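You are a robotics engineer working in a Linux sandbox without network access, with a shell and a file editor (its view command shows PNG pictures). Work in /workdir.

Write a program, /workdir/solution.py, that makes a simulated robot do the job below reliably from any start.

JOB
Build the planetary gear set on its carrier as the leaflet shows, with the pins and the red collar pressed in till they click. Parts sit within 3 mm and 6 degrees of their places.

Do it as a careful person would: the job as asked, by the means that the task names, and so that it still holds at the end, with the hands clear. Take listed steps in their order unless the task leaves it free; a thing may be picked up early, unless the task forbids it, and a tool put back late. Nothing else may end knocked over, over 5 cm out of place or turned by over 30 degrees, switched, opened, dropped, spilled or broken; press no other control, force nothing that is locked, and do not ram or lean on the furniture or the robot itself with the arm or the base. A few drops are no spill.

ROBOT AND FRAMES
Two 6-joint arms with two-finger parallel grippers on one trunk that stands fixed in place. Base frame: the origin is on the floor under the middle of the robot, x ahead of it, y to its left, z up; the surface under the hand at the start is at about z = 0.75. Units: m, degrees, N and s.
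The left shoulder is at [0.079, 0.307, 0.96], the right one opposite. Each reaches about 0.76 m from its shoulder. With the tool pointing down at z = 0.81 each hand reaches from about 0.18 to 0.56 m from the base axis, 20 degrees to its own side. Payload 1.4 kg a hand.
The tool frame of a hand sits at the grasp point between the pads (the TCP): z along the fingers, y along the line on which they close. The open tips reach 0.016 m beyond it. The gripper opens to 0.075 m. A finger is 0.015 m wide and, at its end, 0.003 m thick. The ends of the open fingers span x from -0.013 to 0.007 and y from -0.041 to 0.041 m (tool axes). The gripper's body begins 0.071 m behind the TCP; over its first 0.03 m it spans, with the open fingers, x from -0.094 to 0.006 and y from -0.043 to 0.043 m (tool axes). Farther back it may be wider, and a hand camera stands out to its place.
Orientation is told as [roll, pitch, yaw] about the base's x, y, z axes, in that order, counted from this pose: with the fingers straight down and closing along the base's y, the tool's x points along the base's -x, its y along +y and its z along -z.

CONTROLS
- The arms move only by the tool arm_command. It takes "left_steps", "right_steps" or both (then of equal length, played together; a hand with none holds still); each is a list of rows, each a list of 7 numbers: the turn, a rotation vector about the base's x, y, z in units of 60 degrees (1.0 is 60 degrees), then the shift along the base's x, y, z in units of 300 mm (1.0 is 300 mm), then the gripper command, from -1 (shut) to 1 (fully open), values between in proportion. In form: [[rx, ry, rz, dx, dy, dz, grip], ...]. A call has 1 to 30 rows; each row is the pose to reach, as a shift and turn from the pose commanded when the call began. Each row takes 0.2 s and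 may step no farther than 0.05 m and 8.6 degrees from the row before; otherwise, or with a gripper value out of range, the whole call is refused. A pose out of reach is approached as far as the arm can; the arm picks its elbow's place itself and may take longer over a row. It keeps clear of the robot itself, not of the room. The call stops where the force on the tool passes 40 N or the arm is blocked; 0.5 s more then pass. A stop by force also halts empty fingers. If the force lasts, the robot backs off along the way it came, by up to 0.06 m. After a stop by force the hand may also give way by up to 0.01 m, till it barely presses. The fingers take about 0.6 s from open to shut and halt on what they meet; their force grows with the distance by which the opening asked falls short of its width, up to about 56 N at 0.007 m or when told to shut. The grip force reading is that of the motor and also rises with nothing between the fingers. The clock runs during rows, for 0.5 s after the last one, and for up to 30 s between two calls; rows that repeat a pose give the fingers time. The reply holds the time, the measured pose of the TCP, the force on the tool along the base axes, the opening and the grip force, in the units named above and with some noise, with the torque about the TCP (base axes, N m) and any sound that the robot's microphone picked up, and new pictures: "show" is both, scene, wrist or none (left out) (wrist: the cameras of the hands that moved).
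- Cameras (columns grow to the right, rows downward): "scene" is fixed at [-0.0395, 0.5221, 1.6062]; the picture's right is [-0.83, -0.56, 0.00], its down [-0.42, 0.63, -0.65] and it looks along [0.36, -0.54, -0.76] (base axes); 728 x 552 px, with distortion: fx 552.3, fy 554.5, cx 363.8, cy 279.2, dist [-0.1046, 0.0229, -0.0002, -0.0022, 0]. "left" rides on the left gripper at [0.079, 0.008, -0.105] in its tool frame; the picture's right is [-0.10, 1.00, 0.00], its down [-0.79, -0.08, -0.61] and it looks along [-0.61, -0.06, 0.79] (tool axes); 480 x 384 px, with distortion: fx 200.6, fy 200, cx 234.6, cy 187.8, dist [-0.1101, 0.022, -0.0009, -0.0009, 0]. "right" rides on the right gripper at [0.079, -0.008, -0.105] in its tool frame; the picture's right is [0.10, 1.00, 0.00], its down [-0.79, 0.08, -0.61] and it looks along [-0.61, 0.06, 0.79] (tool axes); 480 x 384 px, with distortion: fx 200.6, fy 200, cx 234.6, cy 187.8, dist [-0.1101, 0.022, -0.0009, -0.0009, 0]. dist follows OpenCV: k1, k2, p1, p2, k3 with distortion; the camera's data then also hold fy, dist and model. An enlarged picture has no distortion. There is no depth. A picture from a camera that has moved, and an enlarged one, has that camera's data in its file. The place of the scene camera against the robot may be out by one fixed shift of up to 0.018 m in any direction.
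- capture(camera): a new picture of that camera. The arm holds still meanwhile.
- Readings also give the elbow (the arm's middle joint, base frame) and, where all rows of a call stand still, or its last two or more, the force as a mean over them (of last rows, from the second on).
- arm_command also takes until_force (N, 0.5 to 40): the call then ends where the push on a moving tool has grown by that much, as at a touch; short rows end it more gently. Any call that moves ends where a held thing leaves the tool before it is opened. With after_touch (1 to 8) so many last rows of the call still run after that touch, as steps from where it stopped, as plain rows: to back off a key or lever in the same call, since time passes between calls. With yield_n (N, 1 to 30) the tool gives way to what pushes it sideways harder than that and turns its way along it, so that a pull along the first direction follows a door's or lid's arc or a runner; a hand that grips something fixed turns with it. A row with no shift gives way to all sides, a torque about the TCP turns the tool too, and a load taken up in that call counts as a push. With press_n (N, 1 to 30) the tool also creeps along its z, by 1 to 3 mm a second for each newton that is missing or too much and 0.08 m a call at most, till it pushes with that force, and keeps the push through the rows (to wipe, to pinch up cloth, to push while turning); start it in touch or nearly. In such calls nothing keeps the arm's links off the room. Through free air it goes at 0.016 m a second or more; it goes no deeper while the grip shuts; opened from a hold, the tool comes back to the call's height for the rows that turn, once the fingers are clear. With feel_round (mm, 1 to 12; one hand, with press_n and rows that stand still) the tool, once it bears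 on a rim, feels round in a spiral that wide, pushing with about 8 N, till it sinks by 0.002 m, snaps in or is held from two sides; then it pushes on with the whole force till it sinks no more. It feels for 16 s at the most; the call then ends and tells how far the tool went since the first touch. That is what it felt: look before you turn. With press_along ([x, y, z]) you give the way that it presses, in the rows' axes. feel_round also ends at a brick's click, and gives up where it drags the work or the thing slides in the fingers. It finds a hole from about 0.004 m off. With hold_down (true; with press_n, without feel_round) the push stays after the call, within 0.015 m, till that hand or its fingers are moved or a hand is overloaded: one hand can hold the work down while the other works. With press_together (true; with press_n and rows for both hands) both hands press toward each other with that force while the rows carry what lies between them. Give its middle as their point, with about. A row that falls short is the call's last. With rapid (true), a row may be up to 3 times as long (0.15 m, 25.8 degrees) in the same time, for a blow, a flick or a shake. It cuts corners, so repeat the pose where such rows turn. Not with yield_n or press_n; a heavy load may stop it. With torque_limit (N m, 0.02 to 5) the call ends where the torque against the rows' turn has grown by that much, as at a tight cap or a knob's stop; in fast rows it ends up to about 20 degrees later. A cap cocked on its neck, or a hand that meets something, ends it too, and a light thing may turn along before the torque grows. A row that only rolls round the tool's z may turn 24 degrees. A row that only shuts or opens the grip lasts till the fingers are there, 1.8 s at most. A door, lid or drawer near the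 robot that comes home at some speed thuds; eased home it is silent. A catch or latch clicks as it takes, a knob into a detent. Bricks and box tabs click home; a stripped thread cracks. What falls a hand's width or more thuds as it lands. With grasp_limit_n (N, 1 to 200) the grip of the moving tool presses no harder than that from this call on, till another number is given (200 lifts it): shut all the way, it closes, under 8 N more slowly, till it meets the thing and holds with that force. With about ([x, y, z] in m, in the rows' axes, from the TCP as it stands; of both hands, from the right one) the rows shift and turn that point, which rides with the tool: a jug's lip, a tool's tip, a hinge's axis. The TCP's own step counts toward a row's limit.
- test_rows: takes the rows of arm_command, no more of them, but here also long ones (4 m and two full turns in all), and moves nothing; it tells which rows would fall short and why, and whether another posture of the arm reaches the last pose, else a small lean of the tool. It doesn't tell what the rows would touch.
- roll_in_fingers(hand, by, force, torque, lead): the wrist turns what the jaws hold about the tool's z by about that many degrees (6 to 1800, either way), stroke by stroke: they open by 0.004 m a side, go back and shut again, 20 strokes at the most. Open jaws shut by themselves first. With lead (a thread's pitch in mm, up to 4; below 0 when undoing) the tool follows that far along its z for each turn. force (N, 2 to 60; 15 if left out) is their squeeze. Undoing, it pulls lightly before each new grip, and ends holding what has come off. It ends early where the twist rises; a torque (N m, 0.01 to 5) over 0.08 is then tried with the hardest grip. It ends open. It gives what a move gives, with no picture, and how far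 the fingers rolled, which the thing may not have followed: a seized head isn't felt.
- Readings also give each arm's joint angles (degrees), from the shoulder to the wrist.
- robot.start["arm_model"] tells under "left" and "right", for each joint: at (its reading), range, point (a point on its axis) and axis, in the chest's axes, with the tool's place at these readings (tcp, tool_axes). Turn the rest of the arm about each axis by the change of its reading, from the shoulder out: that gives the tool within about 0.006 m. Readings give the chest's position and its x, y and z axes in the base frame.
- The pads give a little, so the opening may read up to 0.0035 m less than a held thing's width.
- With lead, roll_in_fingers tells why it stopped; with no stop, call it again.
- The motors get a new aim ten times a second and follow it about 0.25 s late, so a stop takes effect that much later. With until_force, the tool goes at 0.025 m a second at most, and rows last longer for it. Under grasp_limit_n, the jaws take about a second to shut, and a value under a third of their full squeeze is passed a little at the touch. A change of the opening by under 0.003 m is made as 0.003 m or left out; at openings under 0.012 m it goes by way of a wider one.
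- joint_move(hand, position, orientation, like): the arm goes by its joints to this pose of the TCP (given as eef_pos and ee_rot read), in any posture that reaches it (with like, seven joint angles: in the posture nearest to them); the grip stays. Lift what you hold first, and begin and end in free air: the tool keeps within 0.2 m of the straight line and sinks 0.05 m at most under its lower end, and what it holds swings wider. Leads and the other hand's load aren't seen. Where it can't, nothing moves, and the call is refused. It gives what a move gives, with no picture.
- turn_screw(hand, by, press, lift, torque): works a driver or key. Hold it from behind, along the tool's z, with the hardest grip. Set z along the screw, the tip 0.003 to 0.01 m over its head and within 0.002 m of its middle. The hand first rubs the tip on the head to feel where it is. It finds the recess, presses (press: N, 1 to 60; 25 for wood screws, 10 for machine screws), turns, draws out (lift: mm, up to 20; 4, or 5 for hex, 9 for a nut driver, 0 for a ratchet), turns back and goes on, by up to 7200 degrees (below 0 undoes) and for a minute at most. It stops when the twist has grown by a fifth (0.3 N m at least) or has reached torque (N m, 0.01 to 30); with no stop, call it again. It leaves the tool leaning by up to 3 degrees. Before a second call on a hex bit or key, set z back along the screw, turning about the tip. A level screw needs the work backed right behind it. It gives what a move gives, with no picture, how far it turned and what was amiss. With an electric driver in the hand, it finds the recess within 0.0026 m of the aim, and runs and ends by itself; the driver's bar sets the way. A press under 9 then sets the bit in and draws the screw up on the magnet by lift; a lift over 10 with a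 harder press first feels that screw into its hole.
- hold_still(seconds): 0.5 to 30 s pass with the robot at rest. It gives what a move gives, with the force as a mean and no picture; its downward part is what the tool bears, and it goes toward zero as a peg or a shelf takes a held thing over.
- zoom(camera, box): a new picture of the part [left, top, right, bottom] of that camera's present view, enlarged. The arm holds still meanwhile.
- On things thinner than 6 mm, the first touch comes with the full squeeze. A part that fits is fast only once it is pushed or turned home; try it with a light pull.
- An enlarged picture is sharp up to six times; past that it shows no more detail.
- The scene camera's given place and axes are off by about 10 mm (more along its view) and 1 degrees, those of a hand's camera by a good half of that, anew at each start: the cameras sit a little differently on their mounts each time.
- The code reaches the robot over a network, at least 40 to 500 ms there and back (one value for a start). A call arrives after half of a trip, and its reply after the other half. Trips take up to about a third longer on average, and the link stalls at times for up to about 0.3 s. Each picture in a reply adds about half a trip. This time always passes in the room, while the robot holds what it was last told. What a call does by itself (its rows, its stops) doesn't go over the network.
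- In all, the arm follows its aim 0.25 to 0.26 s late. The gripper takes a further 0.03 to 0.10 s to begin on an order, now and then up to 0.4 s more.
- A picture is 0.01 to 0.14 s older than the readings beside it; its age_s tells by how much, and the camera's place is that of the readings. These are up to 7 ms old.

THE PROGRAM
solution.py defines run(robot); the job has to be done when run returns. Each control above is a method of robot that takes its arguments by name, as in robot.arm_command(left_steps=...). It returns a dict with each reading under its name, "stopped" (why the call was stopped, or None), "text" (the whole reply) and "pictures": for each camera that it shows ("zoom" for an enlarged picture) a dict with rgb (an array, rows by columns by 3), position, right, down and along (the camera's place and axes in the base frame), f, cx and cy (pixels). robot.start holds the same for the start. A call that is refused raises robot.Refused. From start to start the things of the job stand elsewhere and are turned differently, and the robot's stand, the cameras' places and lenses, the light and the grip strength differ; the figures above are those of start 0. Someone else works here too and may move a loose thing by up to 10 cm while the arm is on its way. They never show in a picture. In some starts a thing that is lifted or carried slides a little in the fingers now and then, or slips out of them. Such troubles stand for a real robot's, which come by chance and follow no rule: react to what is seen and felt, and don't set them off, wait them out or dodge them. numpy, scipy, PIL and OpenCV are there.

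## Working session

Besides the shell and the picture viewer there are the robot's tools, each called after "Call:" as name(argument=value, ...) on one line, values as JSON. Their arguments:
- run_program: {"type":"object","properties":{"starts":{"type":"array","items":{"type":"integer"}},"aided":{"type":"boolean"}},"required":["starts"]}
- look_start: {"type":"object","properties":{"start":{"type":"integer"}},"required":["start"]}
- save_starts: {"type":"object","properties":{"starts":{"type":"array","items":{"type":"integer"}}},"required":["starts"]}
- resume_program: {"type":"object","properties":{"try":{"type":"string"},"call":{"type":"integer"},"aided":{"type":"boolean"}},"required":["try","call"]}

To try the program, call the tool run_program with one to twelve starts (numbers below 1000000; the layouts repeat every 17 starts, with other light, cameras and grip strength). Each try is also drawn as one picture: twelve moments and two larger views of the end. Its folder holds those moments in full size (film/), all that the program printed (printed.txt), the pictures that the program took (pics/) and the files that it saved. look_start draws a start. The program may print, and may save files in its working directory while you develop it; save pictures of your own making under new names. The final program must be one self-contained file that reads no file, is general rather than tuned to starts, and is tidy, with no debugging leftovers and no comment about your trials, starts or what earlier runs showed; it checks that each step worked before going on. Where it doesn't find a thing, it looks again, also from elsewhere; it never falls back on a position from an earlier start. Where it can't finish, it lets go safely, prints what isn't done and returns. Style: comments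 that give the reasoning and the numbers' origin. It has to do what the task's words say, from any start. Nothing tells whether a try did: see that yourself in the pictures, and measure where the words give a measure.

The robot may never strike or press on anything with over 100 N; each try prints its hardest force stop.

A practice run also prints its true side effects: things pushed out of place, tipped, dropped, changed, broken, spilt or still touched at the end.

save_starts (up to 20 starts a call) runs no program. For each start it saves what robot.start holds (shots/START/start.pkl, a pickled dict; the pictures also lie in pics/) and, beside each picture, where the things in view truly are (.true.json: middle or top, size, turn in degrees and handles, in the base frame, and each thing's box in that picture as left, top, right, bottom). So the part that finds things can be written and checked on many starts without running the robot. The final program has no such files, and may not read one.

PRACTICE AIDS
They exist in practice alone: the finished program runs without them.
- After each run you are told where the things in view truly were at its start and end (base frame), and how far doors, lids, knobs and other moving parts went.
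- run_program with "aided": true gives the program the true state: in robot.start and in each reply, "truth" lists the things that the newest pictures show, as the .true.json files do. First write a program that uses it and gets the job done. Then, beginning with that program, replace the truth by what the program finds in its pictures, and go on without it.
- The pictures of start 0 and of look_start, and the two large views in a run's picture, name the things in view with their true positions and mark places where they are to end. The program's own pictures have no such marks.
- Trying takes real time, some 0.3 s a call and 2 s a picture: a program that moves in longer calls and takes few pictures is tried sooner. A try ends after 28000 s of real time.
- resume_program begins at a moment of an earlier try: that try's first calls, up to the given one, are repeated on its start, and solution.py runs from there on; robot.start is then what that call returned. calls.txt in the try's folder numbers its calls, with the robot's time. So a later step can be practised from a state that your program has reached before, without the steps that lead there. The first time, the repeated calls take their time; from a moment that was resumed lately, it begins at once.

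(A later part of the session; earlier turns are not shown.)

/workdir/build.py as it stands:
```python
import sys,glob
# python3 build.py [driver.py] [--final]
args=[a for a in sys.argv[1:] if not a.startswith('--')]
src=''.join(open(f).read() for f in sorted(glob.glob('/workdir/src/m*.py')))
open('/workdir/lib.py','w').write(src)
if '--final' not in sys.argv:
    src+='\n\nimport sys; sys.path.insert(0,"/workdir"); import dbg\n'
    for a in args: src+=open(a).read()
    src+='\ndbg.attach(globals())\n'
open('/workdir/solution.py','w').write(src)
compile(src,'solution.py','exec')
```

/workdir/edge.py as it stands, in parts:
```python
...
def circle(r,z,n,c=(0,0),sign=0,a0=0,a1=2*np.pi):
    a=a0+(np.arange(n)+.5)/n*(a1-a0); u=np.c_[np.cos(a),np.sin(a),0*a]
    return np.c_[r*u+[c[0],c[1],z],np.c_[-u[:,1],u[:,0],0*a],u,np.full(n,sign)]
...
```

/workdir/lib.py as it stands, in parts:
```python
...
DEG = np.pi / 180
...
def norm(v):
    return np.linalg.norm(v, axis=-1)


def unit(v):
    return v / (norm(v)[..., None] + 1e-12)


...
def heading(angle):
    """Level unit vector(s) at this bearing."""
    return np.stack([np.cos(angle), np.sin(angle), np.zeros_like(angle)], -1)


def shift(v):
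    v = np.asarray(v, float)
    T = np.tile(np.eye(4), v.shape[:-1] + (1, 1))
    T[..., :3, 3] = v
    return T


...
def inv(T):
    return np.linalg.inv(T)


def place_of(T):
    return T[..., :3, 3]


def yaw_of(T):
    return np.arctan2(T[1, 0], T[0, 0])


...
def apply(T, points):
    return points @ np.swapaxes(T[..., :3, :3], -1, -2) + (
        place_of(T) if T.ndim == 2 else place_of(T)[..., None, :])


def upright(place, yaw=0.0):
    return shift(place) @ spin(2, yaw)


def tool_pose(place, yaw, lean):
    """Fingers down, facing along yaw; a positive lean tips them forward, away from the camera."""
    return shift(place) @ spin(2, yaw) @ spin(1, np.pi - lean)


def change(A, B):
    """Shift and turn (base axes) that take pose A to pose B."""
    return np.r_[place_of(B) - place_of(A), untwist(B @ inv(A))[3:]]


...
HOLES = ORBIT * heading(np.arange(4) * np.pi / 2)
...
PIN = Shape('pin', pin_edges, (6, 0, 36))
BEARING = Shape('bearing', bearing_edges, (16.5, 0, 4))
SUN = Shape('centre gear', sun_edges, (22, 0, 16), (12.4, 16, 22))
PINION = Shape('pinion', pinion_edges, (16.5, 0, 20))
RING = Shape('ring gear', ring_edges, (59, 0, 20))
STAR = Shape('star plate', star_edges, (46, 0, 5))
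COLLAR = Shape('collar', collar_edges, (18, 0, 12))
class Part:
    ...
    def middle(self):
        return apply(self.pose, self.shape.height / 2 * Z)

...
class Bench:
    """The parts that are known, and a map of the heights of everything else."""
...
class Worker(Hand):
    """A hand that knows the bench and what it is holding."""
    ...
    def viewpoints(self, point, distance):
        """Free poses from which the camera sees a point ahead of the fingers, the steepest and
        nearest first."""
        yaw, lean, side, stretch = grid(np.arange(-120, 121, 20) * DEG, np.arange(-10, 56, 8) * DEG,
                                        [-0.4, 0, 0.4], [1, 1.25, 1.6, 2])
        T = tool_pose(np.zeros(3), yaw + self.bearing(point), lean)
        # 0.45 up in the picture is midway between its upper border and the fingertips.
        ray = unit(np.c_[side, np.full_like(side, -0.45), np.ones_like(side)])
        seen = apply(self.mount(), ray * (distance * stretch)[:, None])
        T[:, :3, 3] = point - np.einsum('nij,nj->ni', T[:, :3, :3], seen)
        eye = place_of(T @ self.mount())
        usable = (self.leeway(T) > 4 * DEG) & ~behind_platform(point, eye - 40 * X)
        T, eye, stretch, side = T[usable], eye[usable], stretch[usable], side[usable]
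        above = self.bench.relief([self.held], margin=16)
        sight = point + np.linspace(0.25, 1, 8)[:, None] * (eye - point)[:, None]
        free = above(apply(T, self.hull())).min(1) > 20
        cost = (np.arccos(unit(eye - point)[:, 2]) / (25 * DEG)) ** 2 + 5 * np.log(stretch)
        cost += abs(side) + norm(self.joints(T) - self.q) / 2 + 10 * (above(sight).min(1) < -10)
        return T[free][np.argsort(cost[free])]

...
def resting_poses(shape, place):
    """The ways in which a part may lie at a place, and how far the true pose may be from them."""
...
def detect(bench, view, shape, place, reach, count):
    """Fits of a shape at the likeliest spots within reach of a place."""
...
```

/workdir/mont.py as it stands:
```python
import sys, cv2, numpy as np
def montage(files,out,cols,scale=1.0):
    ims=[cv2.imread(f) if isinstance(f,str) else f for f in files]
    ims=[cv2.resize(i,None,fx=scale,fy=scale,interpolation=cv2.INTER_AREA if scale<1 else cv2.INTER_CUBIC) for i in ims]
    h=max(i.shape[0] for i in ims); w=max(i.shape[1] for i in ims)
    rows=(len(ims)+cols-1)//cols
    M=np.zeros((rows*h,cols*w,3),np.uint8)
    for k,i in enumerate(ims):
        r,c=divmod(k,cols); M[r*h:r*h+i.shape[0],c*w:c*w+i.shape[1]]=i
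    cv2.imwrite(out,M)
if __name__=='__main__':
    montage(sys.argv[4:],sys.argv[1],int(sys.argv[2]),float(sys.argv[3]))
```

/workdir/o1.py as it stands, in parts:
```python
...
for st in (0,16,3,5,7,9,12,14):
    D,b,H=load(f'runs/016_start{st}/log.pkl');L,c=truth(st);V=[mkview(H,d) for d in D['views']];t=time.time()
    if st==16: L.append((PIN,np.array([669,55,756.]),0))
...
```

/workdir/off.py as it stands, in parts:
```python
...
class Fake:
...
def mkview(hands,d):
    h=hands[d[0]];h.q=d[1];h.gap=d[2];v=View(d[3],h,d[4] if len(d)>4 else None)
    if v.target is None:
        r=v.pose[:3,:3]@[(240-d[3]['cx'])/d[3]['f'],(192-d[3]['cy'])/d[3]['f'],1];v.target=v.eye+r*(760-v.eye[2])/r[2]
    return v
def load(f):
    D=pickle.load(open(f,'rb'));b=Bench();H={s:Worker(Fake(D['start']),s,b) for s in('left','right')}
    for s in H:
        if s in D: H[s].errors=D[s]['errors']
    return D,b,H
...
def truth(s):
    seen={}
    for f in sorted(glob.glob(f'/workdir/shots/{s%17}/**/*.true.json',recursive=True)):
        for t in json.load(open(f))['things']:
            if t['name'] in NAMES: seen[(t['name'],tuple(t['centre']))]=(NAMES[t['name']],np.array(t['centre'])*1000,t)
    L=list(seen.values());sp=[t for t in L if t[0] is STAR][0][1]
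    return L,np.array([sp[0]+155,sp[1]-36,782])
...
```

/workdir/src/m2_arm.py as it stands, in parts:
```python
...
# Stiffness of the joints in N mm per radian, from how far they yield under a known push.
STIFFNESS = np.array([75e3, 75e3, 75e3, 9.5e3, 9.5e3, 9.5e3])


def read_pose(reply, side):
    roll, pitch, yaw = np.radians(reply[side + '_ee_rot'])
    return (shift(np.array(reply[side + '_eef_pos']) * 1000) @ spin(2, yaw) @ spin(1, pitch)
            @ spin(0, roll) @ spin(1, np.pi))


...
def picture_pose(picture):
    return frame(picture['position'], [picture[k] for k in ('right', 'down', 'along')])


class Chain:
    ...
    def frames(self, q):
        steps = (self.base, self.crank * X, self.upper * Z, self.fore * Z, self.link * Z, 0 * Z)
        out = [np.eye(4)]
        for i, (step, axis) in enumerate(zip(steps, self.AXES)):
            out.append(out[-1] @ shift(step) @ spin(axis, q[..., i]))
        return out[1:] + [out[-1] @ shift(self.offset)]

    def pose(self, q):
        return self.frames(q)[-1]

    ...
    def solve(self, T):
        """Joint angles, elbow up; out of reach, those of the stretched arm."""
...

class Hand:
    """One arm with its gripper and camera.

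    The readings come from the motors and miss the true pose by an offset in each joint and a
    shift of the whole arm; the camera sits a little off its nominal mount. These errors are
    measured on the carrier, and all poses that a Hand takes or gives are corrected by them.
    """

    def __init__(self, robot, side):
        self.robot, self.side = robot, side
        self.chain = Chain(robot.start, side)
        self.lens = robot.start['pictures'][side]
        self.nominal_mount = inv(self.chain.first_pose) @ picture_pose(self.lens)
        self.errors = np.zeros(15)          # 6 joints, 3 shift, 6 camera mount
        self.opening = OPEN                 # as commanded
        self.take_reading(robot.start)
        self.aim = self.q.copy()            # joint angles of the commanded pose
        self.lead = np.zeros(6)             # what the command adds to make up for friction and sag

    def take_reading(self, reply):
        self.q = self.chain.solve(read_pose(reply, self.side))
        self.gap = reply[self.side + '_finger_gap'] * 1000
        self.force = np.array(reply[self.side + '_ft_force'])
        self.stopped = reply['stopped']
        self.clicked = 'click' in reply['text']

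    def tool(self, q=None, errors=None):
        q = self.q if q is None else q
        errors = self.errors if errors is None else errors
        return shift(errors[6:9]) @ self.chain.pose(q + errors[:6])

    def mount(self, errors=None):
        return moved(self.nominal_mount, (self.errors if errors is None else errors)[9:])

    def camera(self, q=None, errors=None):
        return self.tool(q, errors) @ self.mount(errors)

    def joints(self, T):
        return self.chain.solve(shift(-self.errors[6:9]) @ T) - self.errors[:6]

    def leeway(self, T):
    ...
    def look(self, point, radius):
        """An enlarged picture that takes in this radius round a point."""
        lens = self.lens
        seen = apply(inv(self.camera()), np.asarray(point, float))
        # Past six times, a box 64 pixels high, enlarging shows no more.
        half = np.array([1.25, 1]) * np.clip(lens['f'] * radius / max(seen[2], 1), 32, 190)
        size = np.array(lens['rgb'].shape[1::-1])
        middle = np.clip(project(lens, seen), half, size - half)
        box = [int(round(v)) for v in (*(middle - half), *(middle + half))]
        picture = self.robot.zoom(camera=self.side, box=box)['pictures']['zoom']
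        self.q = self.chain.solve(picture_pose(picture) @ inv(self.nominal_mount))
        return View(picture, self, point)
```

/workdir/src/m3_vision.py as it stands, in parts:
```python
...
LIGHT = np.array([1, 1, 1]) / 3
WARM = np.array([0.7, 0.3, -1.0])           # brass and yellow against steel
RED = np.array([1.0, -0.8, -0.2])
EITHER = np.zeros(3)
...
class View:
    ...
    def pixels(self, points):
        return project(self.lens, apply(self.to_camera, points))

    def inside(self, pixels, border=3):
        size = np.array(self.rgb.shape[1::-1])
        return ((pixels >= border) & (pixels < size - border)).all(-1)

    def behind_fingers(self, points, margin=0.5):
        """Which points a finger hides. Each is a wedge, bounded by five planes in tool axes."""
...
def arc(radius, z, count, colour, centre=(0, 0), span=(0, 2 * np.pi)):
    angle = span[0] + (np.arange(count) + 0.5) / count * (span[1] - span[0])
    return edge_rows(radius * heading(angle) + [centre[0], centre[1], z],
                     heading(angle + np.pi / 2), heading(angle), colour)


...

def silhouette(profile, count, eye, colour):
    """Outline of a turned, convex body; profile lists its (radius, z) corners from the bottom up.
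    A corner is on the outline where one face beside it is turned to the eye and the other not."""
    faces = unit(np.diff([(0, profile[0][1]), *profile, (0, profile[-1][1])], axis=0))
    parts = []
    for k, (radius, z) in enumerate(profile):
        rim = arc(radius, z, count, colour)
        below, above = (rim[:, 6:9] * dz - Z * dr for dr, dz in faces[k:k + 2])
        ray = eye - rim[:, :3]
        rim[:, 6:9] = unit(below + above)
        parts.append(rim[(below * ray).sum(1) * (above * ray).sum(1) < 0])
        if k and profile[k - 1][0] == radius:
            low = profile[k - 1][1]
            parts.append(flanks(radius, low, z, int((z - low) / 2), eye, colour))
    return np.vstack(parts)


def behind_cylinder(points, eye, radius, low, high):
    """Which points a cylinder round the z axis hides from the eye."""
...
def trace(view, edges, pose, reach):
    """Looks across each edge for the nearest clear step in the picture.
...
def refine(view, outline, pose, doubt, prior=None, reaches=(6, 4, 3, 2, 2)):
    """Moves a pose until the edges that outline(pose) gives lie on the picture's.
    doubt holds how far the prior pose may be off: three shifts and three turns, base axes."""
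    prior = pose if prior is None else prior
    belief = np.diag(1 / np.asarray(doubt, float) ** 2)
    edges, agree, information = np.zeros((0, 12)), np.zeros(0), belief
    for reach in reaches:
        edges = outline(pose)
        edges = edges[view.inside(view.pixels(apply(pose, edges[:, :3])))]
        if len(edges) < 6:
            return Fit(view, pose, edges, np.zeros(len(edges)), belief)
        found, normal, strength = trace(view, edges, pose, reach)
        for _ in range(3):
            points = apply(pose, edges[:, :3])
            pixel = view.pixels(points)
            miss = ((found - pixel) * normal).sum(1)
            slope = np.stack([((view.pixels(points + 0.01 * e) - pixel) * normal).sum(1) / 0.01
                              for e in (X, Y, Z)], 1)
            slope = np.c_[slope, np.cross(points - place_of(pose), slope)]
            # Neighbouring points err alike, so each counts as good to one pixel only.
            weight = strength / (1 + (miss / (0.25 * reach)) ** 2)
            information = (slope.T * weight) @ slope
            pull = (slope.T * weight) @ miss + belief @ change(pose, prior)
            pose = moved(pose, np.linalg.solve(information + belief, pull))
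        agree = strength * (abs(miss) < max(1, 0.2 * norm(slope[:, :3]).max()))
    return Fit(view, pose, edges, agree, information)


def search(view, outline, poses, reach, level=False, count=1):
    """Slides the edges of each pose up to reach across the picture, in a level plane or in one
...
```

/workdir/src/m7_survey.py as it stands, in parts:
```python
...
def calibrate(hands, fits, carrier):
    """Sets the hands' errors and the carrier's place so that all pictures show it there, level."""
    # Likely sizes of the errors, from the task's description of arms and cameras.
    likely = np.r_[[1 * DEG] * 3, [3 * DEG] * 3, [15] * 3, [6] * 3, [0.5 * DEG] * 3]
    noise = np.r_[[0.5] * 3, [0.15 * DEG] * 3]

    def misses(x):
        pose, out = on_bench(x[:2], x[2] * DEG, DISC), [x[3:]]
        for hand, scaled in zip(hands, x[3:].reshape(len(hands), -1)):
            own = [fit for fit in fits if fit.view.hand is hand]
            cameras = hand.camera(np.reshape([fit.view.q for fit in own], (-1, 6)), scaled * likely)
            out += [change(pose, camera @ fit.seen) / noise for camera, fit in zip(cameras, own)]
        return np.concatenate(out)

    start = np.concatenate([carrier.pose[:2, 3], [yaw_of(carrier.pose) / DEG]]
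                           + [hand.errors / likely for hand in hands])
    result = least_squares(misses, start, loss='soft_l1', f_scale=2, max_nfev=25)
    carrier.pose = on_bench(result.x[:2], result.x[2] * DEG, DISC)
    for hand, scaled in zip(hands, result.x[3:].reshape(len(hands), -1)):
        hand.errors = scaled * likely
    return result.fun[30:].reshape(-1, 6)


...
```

View /workdir/v/a.png

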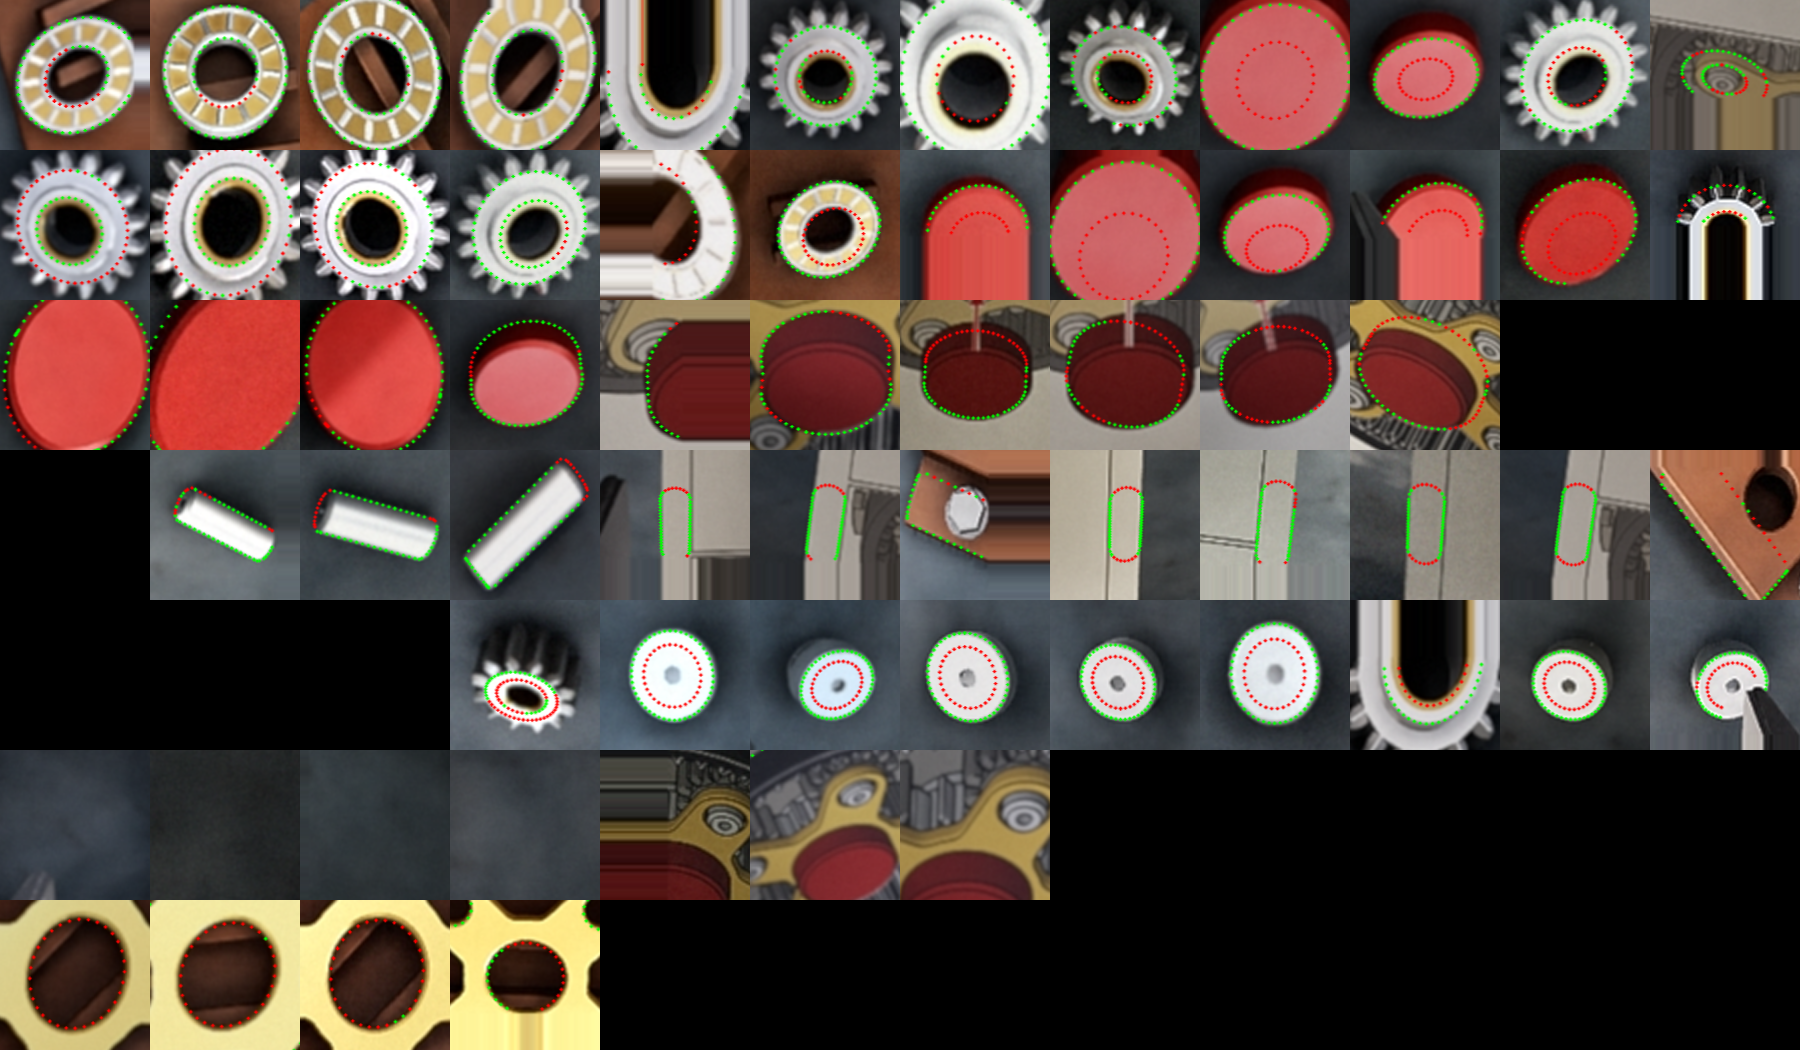

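```bash
cd /workdir && cat > o3.py <<'E'
from off import *
for st in (0,16):
    D,b,H=load(f'runs/016_start{st}/log.pkl');L,c=truth(st);V=[mkview(H,d) for d in D['views']]
    if st==16: L.append((PIN,np.array([669,55,756.]),0))
    W=D['carrier']@inv(upright(c));print(st,place_of(D['carrier'])-c,yaw_of(D['carrier'])/DEG)
    for s,h in H.items():
        print('  ',s,'dq',h.errors[:6]/DEG,h.errors[6:12],h.errors[12:]/DEG)
        obs=[]
        for v in V:
            if v.hand is not h: continue
            for sh,p,_ in L:
                if sh in(BEARING,RING) or not v.inside(v.pixels(apply(W,p)),25): continue
                F=[f for f in detect(b,v,sh,apply(W,p),20,1) if f.score>.7]
                if F: obs.append((v.q,apply(v.to_camera,Part(sh,F[0].pose).middle),p))
        q=np.array([d[1] for d in D[s]['views']]);seen=D[s]['seen'];qo=np.array([o[0] for o in obs]);ray=unit(np.array([o[1] for o in obs]));P=np.array([o[2] for o in obs])
        likely=np.r_[[1*DEG]*3,[3*DEG]*3,[15]*3,[6]*3,[.5*DEG]*3]
        for name in('base','sag','scale','gain','sag+scale'):
            def cam(q,x):
                e=x[:15]*likely;dq=0*q
                if 'sag' in name:
                    F=h.chain.frames(q);r=lambda a,b:(norm((place_of(F[a])-h.chain.base)[:,:2])-norm((place_of(F[b])-h.chain.base)[:,:2]))/300
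                    dq[:,1]=x[15]*DEG*(r(2,1)+r(3,1)+r(6,1))/3;dq[:,2]=x[16]*DEG*(r(3,2)+r(6,2))/2;dq[:,3]=x[17]*DEG*r(6,3)
                if 'gain' in name: dq+=x[19:25]*.02*(q-q0)
                return h.camera(q+dq,e)
            q0=q.mean(0)
            def res(x,split=False):
                k=1+(x[18]*.01 if 'scale' in name else 0)
                a=np.array([change(upright(c),C@shift(place_of(T)*(k-1))@T)/np.r_[[.5]*3,[.15*DEG]*3] for C,T in zip(cam(q,x),seen)])
                m=np.einsum('nij,nj->ni',inv(cam(qo,x)),np.c_[P,np.ones(len(P))])[:,:3];m=m-ray*(m*ray).sum(1)[:,None]
                return (a,m) if split else np.r_[a.ravel(),m.ravel()/.7,x]
            x=least_squares(res,np.zeros(25),loss='soft_l1',f_scale=2).x;a,m=res(x,True)
            print('      %-9s'%name,'carrier',np.sqrt((a**2).mean(0))*np.r_[[.5]*3,[.15]*3],'parts %d %.2f'%(len(m),np.sqrt((m**2).sum(1).mean())),x[15:][x[15:]!=0],'cam',x[9:12]*6)
E
python3 o3.py
```

```text
0 [-8.33  1.83  0.  ] 0.4014994010517448
   left dq [ 0.1   0.26  0.15  2.78 -1.89  4.9 ] [-2.24 -5.45  0.14  3.51 -0.91 -0.21] [-0.37 -0.3   0.12]
      base      carrier [0.46 1.49 0.78 0.1  0.25 0.17] parts 9 1.85 [] cam [ 3.39 -1.83 -2.84]
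      sag       carrier [0.41 1.06 0.55 0.15 0.25 0.14] parts 9 1.09 [0.86 0.8  0.5 ] cam [ 2.75 -1.24 -2.45]
      scale     carrier [0.34 1.4  0.95 0.1  0.26 0.17] parts 9 1.74 [0.   0.47] cam [ 3.72 -1.91 -4.  ]
      gain      carrier [0.45 0.56 0.46 0.16 0.18 0.15] parts 9 1.07 [ 0.   -0.   -0.    0.   -0.45 -0.03 -0.35 -0.45  0.09 -0.01] cam [ 2.35 -1.19 -4.66]
      sag+scale carrier [0.39 0.84 0.51 0.16 0.27 0.14] parts 9 0.97 [0.94 0.43 0.67 0.68] cam [ 3.14 -1.36 -4.29]
   right dq [-0.16  0.04  0.09  2.55  0.41 -3.53] [ 2.24  5.46 -3.36 -5.1   0.14  3.12] [ 0.07 -0.27 -0.08]
      base      carrier [0.78 1.52 0.87 0.22 0.28 0.18] parts 8 2.16 [] cam [-5.54  0.51  0.18]
      sag       carrier [0.66 1.05 0.44 0.16 0.34 0.17] parts 8 1.42 [0.88 0.89 0.8 ] cam [-5.59  0.04  2.16]
      scale     carrier [0.78 1.51 0.88 0.22 0.28 0.18] parts 8 2.16 [0.06] cam [-5.5   0.51  0.05]
      gain      carrier [0.67 0.8  0.67 0.2  0.32 0.19] parts 8 1.27 [ 0.   -0.    0.   -0.   -0.44  0.22 -0.29 -0.68 -0.05  0.  ] cam [-6.2   0.08  0.84]
      sag+scale carrier [0.56 0.92 0.56 0.16 0.33 0.17] parts 8 1.49 [0.92 0.8  0.94 0.51] cam [-5.28  0.04  1.36]
16 [ 0.85 -0.62  0.  ] -0.2806876508173556
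   left dq [ 0.16  0.57  0.3  -0.84 -1.75 -0.28] [-5.52 -4.26  3.2   7.41  2.32 -7.46] [ 0.01 -0.19 -0.04]
      base      carrier [1.17 1.42 0.96 0.36 0.41 0.17] parts 11 2.08 [] cam [ 7.21  1.01 -8.52]
      sag       carrier [1.   1.35 0.62 0.2  0.22 0.17] parts 11 1.47 [ 1.4  -0.09  1.42] cam [ 6.26  1.2  -7.87]
      scale     carrier [1.13 1.52 0.92 0.36 0.41 0.18] parts 11 2.06 [-0.14] cam [ 7.09  0.99 -8.26]
      gain      carrier [1.22 1.04 0.64 0.14 0.21 0.18] parts 11 1.64 [ 0.   -0.   -0.    0.   -0.38  0.55 -0.17 -0.61  0.01 -0.04] cam [ 5.52  1.02 -9.72]
      sag+scale carrier [1.   1.08 0.66 0.2  0.23 0.17] parts 11 1.52 [ 1.49 -0.36  1.63  0.45] cam [ 6.67  1.25 -8.57]
   right dq [-0.28 -0.4   0.54  0.91  1.    0.76] [ 5.52  4.26 -1.97  5.59 -0.93 -5.65] [-0.27  0.31  0.03]
      base      carrier [0.91 1.48 1.19 0.22 0.22 0.18] parts 7 1.57 [] cam [ 4.99  0.01 -9.03]
      sag       carrier [0.59 0.77 0.55 0.31 0.22 0.14] parts 7 1.25 [ 1.03 -0.11  0.87] cam [ 4.9  -0.98 -7.56]
      scale     carrier [0.89 1.44 1.21 0.22 0.22 0.17] parts 7 1.58 [0.   0.13] cam [ 5.08  0.01 -9.35]
      gain      carrier [0.66 0.59 0.55 0.29 0.17 0.16] parts 7 1.25 [-0.   -0.   -0.    0.   -0.46  0.16 -0.24 -0.29  0.14 -0.  ] cam [  4.37  -0.83 -10.01]
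      sag+scale carrier [0.6  0.64 0.54 0.31 0.2  0.14] parts 7 1.31 [ 1.04 -0.18  0.99  0.42] cam [ 5.27 -0.99 -8.21]
```

```bash
cd /workdir && cat > o3.py <<'E'
from off import *
import os
if not os.path.exists('obs.pkl'):
  S=[]
  for st in (0,16):
    D,b,H=load(f'runs/016_start{st}/log.pkl');L,c=truth(st);V=[mkview(H,d) for d in D['views']]
    W=D['carrier']@inv(upright(c))
    for s,h in H.items():
        obs=[];park=h.joints(tool_pose([270,430*h.outward,970],30*DEG*h.outward,15*DEG));prev=park
        for v in V:
            if v.hand is not h: continue
            for sh,p,_ in L:
                if sh in(BEARING,RING) or not v.inside(v.pixels(apply(W,p)),25): continue
                F=[f for f in detect(b,v,sh,apply(W,p),20,1) if f.score>.7]
                if F: obs.append((v.q,apply(v.to_camera,Part(sh,F[0].pose).middle),p,v.q-prev))
            prev=v.q
        q=np.array([d[1] for d in D[s]['views']])
        S.append((st,s,c,q,np.diff([park,*q],axis=0),D[s]['seen'],*[np.array([o[k] for o in obs]) for k in range(4)]))
  pickle.dump(S,open('obs.pkl','wb'))
S=pickle.load(open('obs.pkl','rb'));HH={st:load(f'runs/016_start{st}/log.pkl')[2] for st in(0,16)}
for name,sh in(('sag',15),('sag',2),('sag back',15),('sag back',2),('sag back gain',2),('sag back scale',2)):
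    likely=np.r_[[1*DEG]*3,[3*DEG]*3,[sh]*3,[6]*3,[.5*DEG]*3]
    def res(x,split=False):
        A=[];M=[];g=x[60:]
        for n,(st,s,c,q,dq_,seen,qo,ray,P,dqo) in enumerate(S):
            h=HH[st][s];e=x[15*n:15*n+15]*likely;ray=unit(ray)
            def cam(q,d):
                F=h.chain.frames(q);u=heading(q[:,0]);r=lambda a,b:((place_of(F[a])-place_of(F[b]))*u).sum(1)/300;dq=0*q
                dq[:,1]=g[0]*DEG*(r(2,1)+r(3,1)+r(6,1))/3;dq[:,2]=g[1]*DEG*(r(3,2)+r(6,2))/2;dq[:,3]=g[2]*DEG*r(6,3)
                dq[:,4]=g[3]*DEG*(np.cross(place_of(F[6])-place_of(F[4]),-Z)*F[4][:,:3,0]).sum(1)/300
                if 'back' in name: dq+=g[4:10]*.2*DEG*np.tanh(d/(.5*DEG))
                if 'gain' in name: dq+=g[10:16]*.02*(q-[0,.5,1.5,1,0,0])
                return h.camera(q+dq,e)
            k=1+(g[16]*.01 if 'scale' in name else 0)
            A+=[change(upright(c),C@shift(place_of(T)*(k-1))@T)/np.r_[[.5]*3,[.15*DEG]*3] for C,T in zip(cam(q,dq_),seen)]
            m=np.einsum('nij,nj->ni',inv(cam(qo,dqo)),np.c_[P,np.ones(len(P))])[:,:3];M+=list(m-ray*(m*ray).sum(1)[:,None])
        A=np.array(A);M=np.array(M)
        return (A,M) if split else np.r_[A.ravel(),M.ravel()/.7,x[:60],g*.3]
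    r=least_squares(res,np.zeros(77),loss='soft_l1',f_scale=2,max_nfev=15);x=r.x;a,m=res(x,True)
    print('%-15s'%name,sh,round(r.cost),'carrier',np.sqrt((a**2).mean(0))*np.r_[[.5]*3,[.15]*3],'parts %.2f'%np.sqrt((m**2).sum(1).mean()),x[60:][abs(x[60:])>1e-6])
    if sh==15: print('     shifts',x[:60].reshape(4,15)[:,6:9].ravel()*15)
E
python3 o3.py
```

```text
sag             15 233 carrier [0.67 1.03 0.57 0.22 0.28 0.16] parts 1.26 [1.08 0.68 0.77 0.  ]
     shifts [13.5  -6.73 -6.74 14.74  5.34 -6.09  1.37 -3.49 -3.68  9.81  4.19 -6.56]
sag             2 275 carrier [0.71 1.02 0.56 0.21 0.28 0.16] parts 1.40 [1.   0.88 0.84 0.19]
sag back        15 165 carrier [0.54 0.68 0.52 0.21 0.25 0.12] parts 1.03 [ 0.92  0.47  0.72 -0.05 -0.77 -0.19 -0.3  -0.21 -0.24 -0.37]
     shifts [12.69 -6.58 -7.73 13.88  5.27 -7.56  0.4  -2.94 -4.58  8.94  4.19 -6.76]
sag back        2 208 carrier [0.58 0.66 0.5  0.21 0.26 0.12] parts 1.12 [ 0.84  0.7   0.81  0.19 -0.8  -0.17 -0.26 -0.13 -0.29 -0.36]
sag back gain   2 184 carrier [0.51 0.5  0.52 0.19 0.21 0.16] parts 1.14 [-0.26  0.87  0.77  0.12 -0.69 -0.18 -0.19 -0.16 -0.24 -0.93 -0.29  0.46 -0.13 -0.06 -0.08  0.11]
sag back scale  2 202 carrier [0.55 0.53 0.56 0.21 0.26 0.12] parts 1.10 [ 0.85  0.47  0.95  0.15 -0.78 -0.05 -0.16 -0.14 -0.34 -0.38  0.42]
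```

```bash
cd /workdir && python3 - <<'E'
s=open('src/m2_arm.py').read()
s=s.replace('''STIFFNESS = np.array([75e3, 75e3, 75e3, 9.5e3, 9.5e3, 9.5e3])
''','''STIFFNESS = np.array([75e3, 75e3, 75e3, 9.5e3, 9.5e3, 9.5e3])
# Beyond the motors, and so unseen by the readings: play in the swivel, and sag of shoulder, elbow
# and wrist (rows) as upper arm, forearm and hand (columns) stick out level. Both were measured
# by looking at things of known place from many postures.
PLAY = 0.15 * DEG
SAG = np.array([[0.75, 0.5, 0.25], [0, 0.55, 0.25], [0, 0, 0.6]]) * DEG
''')
s=s.replace("self.errors = np.zeros(15)          # 6 joints, 3 shift, 6 camera mount","self.errors = np.zeros(18)          # 6 joints, 3 shift, 6 camera mount, 3 extra sag")
s=s.replace('''        self.take_reading(robot.start)
        self.aim = self.q.copy()            # joint angles of the commanded pose
''','''        self.q = self.chain.solve(self.chain.first_pose)
        self.aim = self.q.copy()            # joint angles of the commanded pose
        self.take_reading(robot.start)
''')
s=s.replace('''    def take_reading(self, reply):
        self.q = self.chain.solve(read_pose(reply, self.side))
''','''    def note_pose(self, T):
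        q = self.chain.solve(T)
        q[0] = np.clip(self.q[0], q[0] - PLAY, q[0] + PLAY)
        self.q = q

    def take_reading(self, reply):
        self.note_pose(read_pose(reply, self.side))
''')
s=s.replace("self.q = self.chain.solve(picture_pose(picture) @ inv(self.nominal_mount))","self.note_pose(picture_pose(picture) @ inv(self.nominal_mount))")
s=s.replace('''        return shift(errors[6:9]) @ self.chain.pose(q + errors[:6])
''','''        return shift(errors[6:9]) @ self.chain.pose(q + joint_errors(q, errors))
''').replace("else errors)[9:])","else errors)[9:15])")
s=s.replace('''        return self.chain.solve(shift(-self.errors[6:9]) @ T) - self.errors[:6]
''','''        true = self.chain.solve(shift(-self.errors[6:9]) @ T)
        return true - joint_errors(true - joint_errors(true, self.errors), self.errors)
''')
s=s.replace('''class Hand:''','''def joint_errors(q, errors):
    out = np.zeros_like(q) + errors[:6]
    # Counted from a posture in the middle of the work, so that the offsets stay small.
    level = np.sin(np.cumsum(q[..., 1:4], -1)) - [0.4, 0.9, 0.3]
    out[..., 1:4] += level @ SAG.T * (1 + errors[15:])
    return out


class Hand:''')
open('src/m2_arm.py','w').write(s)
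s=open('src/m7_survey.py').read()
s=s.replace("likely = np.r_[[1 * DEG] * 3, [3 * DEG] * 3, [15] * 3, [6] * 3, [0.5 * DEG] * 3]","likely = np.r_[[0.7 * DEG] * 3, [3 * DEG] * 3, [10] * 3, [6] * 3, [0.5 * DEG] * 3, [0.3] * 3]").replace("noise = np.r_[[0.5] * 3, [0.15 * DEG] * 3]","noise = np.r_[[0.5] * 3, [0.2 * DEG] * 3]").replace("result.fun[30:]","result.fun[36:]")
open('src/m7_survey.py','w').write(s)
s=open('off.py').read().replace("H[s].errors=D[s]['errors']","H[s].errors=np.r_[D[s]['errors'],0,0,0][:18]");open('off.py','w').write(s)
E
python3 build.py d1.py
python3 -c "
import pickle,cv2,numpy as np
from mont import montage
D=pickle.load(open('runs/007_start10/log.pkl','rb'))['log']
def crop(i,u,v,w):
    im=D[i]['pic']['rgb'][...,::-1];s=500/(2*w)
    return cv2.warpAffine(im,np.array([[s,0,-(u-w)*s],[0,s,-(v-w)*s]]),(500,500),flags=cv2.INTER_CUBIC)
montage([crop(0,180,145,115),crop(1,182,140,105),crop(10,222,165,105),crop(11,215,195,105),crop(6,190,150,135),crop(4,162,143,90)],'v/a.png',3)"
```

```text
(no output)
```

View /workdir/v/a.png

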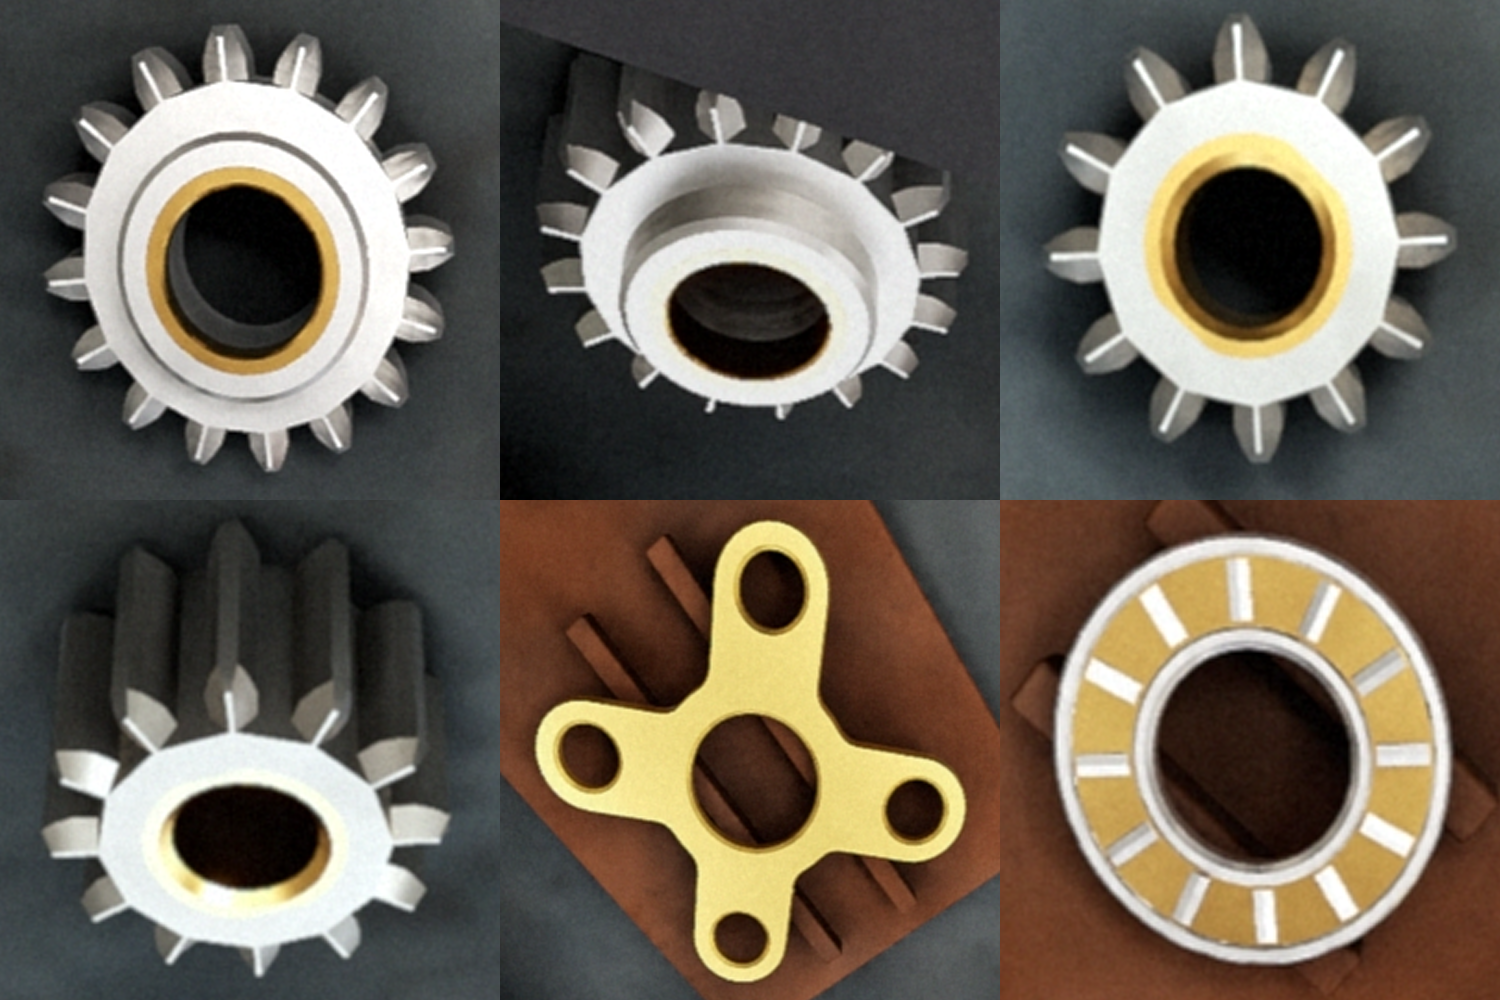

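```bash
cd /workdir && python3 - <<'E'
s=open('src/m3_vision.py').read()
s=s.replace('''def silhouette(''','''def bore(radius, top, chamfer, count, eye, centre=(0, 0)):
    """The dark mouth of a bore: the foot of its chamfer where that shows, else the rim."""
    foot = arc(radius, top - chamfer, count, -LIGHT, centre)
    shows = ((Z - foot[:, 6:9]) * (eye - foot[:, :3])).sum(1) > 0
    return np.where(shows[:, None], foot, arc(radius + chamfer, top, count, -LIGHT, centre))


def silhouette(''').replace("max(1, 0.2 * norm(slope[:, :3]).max())","max(1, 0.3 * norm(slope[:, :3]).max())")
open('src/m3_vision.py','w').write(s)
E
python3 build.py d1.py
cat >> off.py <<'E'
def fitdims(make,p0,free,items,its=4,doubt=(20,20,20,.2,.2,.2)):
    """items: [view,pose]; make(p)->edges(eye)"""
    p=np.array(p0,float)
    for it in range(its):
        H=1e-3*np.eye(len(free));g=0;fits=[]
        for item in items:
            v,T=item[:2];db=item[2] if len(item)>2 else doubt
            def ol(T,p=None):
                E=make(P if p is None else p)(apply(inv(T),v.eye));return E[~v.behind_fingers(apply(T,E[:,:3]))]
            P=p;f=refine(v,ol,T,db,prior=item[3] if len(item)>3 else None);item[1]=T=f.pose;fits.append(f);E=f.edges
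            if len(E)<10: continue
            found,n,w=trace(v,E,T,3);X_=apply(T,E[:,:3]);u=v.pixels(X_);r=((found-u)*n).sum(1)
            Jt=np.stack([((v.pixels(X_+.01*e)-u)*n).sum(1)/.01 for e in np.eye(3)],1);J=np.c_[Jt,np.cross(X_-place_of(T),Jt)];Jp=[]
            for k in free:
                E2=ol(T,p+1e-3*np.eye(len(p))[k]);j=norm(E[:,None,:3]-E2[None,:,:3]).argmin(1);d=((v.pixels(apply(T,E2[j,:3]))-u)*n).sum(1)/1e-3;Jp.append(np.where(abs(d)<100,d,0))
            Jp=np.array(Jp).T;W=w/(1+(r/1.5)**2);B=np.diag(1/np.array(db)**2)
            Jp=Jp-J@np.linalg.solve((J.T*W)@J+B,(J.T*W)@Jp);H=H+(Jp.T*W)@Jp;g=g+(Jp.T*W)@r
        p[free]+=np.linalg.solve(H,g)
    return p,np.sqrt(np.diag(np.linalg.inv(H))),fits
def cropfit(f,size=330,rad=None):
    u=f.view.pixels(apply(f.pose,f.edges[:,:3])) if len(f.edges) else np.array([[0,0],[480,384.]]);c=(u.max(0)+u.min(0))/2;w=(u.max(0)-u.min(0)).max()*.75+8;s=size/(2*w)
    im=cv2.warpAffine(f.view.lens['rgb'][...,::-1].copy(),np.array([[s,0,-(c[0]-w)*s],[0,s,-(c[1]-w)*s]]),(size,size),flags=cv2.INTER_CUBIC)
    if len(f.edges):
      for a,q in zip(f.agree,(u-c+w)*s): cv2.circle(im,(int(q[0]*16),int(q[1]*16)),16,(0,255,0) if a>.3 else (0,0,255),-1,cv2.LINE_AA,4)
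    return im
E
cat > o4.py <<'E'
from off import *
D=pickle.load(open('runs/007_start10/log.pkl','rb'));b=Bench();H={s:Worker(Fake(D['start']),s,b) for s in('left','right')};L,c=truth(10);V=[]
for l in D['log'][:14]:
    h=H[l['h']];h.q=h.chain.solve(picture_pose(l['pic'])@inv(h.nominal_mount));V.append(mkview(H,(l['h'],h.q,75,l['pic'])))
def sun(p):
    def e(eye):
        r=arc(p[0],p[1],48,LIGHT);return np.vstack([r[~behind_cylinder(r[:,:3],eye,13,p[1]+.1,22)],arc(p[2],22,32,-LIGHT),arc(p[3],22,32,WARM)])
    return e
def pinion(p): return lambda eye:np.vstack([arc(p[0],20,48,LIGHT),bore(p[1],20,p[2],32,eye),arc(p[3],20,32,WARM)])
def bearing(p): return lambda eye:np.vstack([arc(p[0],4,48,LIGHT),bore(p[1],4,p[2],32,eye)])
def star(p):
    def e(eye):
        parts=[arc(p[0],5,32,-LIGHT)]
        for k,hole in enumerate(HOLES):
            a=k*np.pi/2;parts+=[arc(p[1],5,16,-LIGHT,hole),arc(p[2],5,14,LIGHT,hole,(a-np.pi/2,a+np.pi/2))]
        return np.vstack(parts)
    return e
def ring(p): return lambda eye:np.vstack([arc(p[0],20,100,EITHER),arc(p[1],20,100,-LIGHT)])
def collar(p): return lambda eye:silhouette([(18-p[0],0),(18,p[0]),(18,12-p[1]),(18-p[1],12)],56,eye,RED)
def pin(p): return lambda eye:silhouette([(6-p[0],0),(6,p[0]),(6,p[1]-p[0]),(6-p[0],p[1])],24,eye,LIGHT)
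ims=[]
for i,sh,mk,p0,free in((0,SUN,sun,[16.66,16,8.3,9.7],[1,2,3]),(10,PINION,pinion,[11.6,6.25,.8,8.1],[1,2,3]),(4,BEARING,bearing,[16.3,8.4,.4],[1,2]),(6,STAR,star,[12.9,7,11],[0,1,2]),(8,RING,ring,[59,53.1],[1]),(2,COLLAR,collar,[1.5,1.5],[0,1]),(12,PIN,pin,[.8,36],[0,1])):
    items=[]
    for v in V[i:i+2]:
        best=None
        for dz in(-15,-7,0,7,15):
            r=search(v,lambda T:sh.edges(apply(inv(T),v.eye)),[shift([0,0,dz])@T for T in resting_poses(sh,v.target)],60,True)[0]
            if not best or r[0]>best[0]:best=r
        items.append([v,refine(v,lambda T:mk(np.array(p0))(apply(inv(T),v.eye)),best[1],[20,20,20,.1,.1,.1],reaches=(12,8,6,4,3)).pose])
    p,sd,F=fitdims(mk,p0,free,items,doubt=(20,20,20,.1,.1,.1));print(sh.name,p,sd,[(round(f.support,2),round(Part(sh,f.pose).middle[2],1)) for f in F]);ims+=[cropfit(f,260) for f in F]
montage(ims,'v/a.png',7)
E
python3 o4.py
```

```text
centre gear [16.66 16.77  8.02  9.63] [0.11 0.03 0.04] [(np.float64(0.99), np.float64(768.4)), (np.float64(0.75), np.float64(752.8))]
pinion [11.6   5.86  1.11  8.1 ] [0.03 0.08 0.03] [(np.float64(0.97), np.float64(773.5)), (np.float64(0.81), np.float64(772.9))]
bearing [16.3   8.2   0.43] [0.03 0.09] [(np.float64(0.99), np.float64(769.8)), (np.float64(1.0), np.float64(754.9))]
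star plate [13.66  6.6  11.02] [0.06 0.04 0.06] [(np.float64(0.95), np.float64(764.4)), (np.float64(0.7), np.float64(752.6))]
ring gear [59.   53.41] [0.05] [(np.float64(0.77), np.float64(755.0)), (np.float64(0.95), np.float64(743.7))]
collar [1.45 1.56] [1.74 1.74] [(np.float64(0.88), np.float64(760.7)), (np.float64(0.86), np.float64(745.7))]
pin [ 0.98 35.81] [0.17 0.17] [(np.float64(0.99), np.float64(768.4)), (np.float64(0.72), np.float64(757.0))]
```

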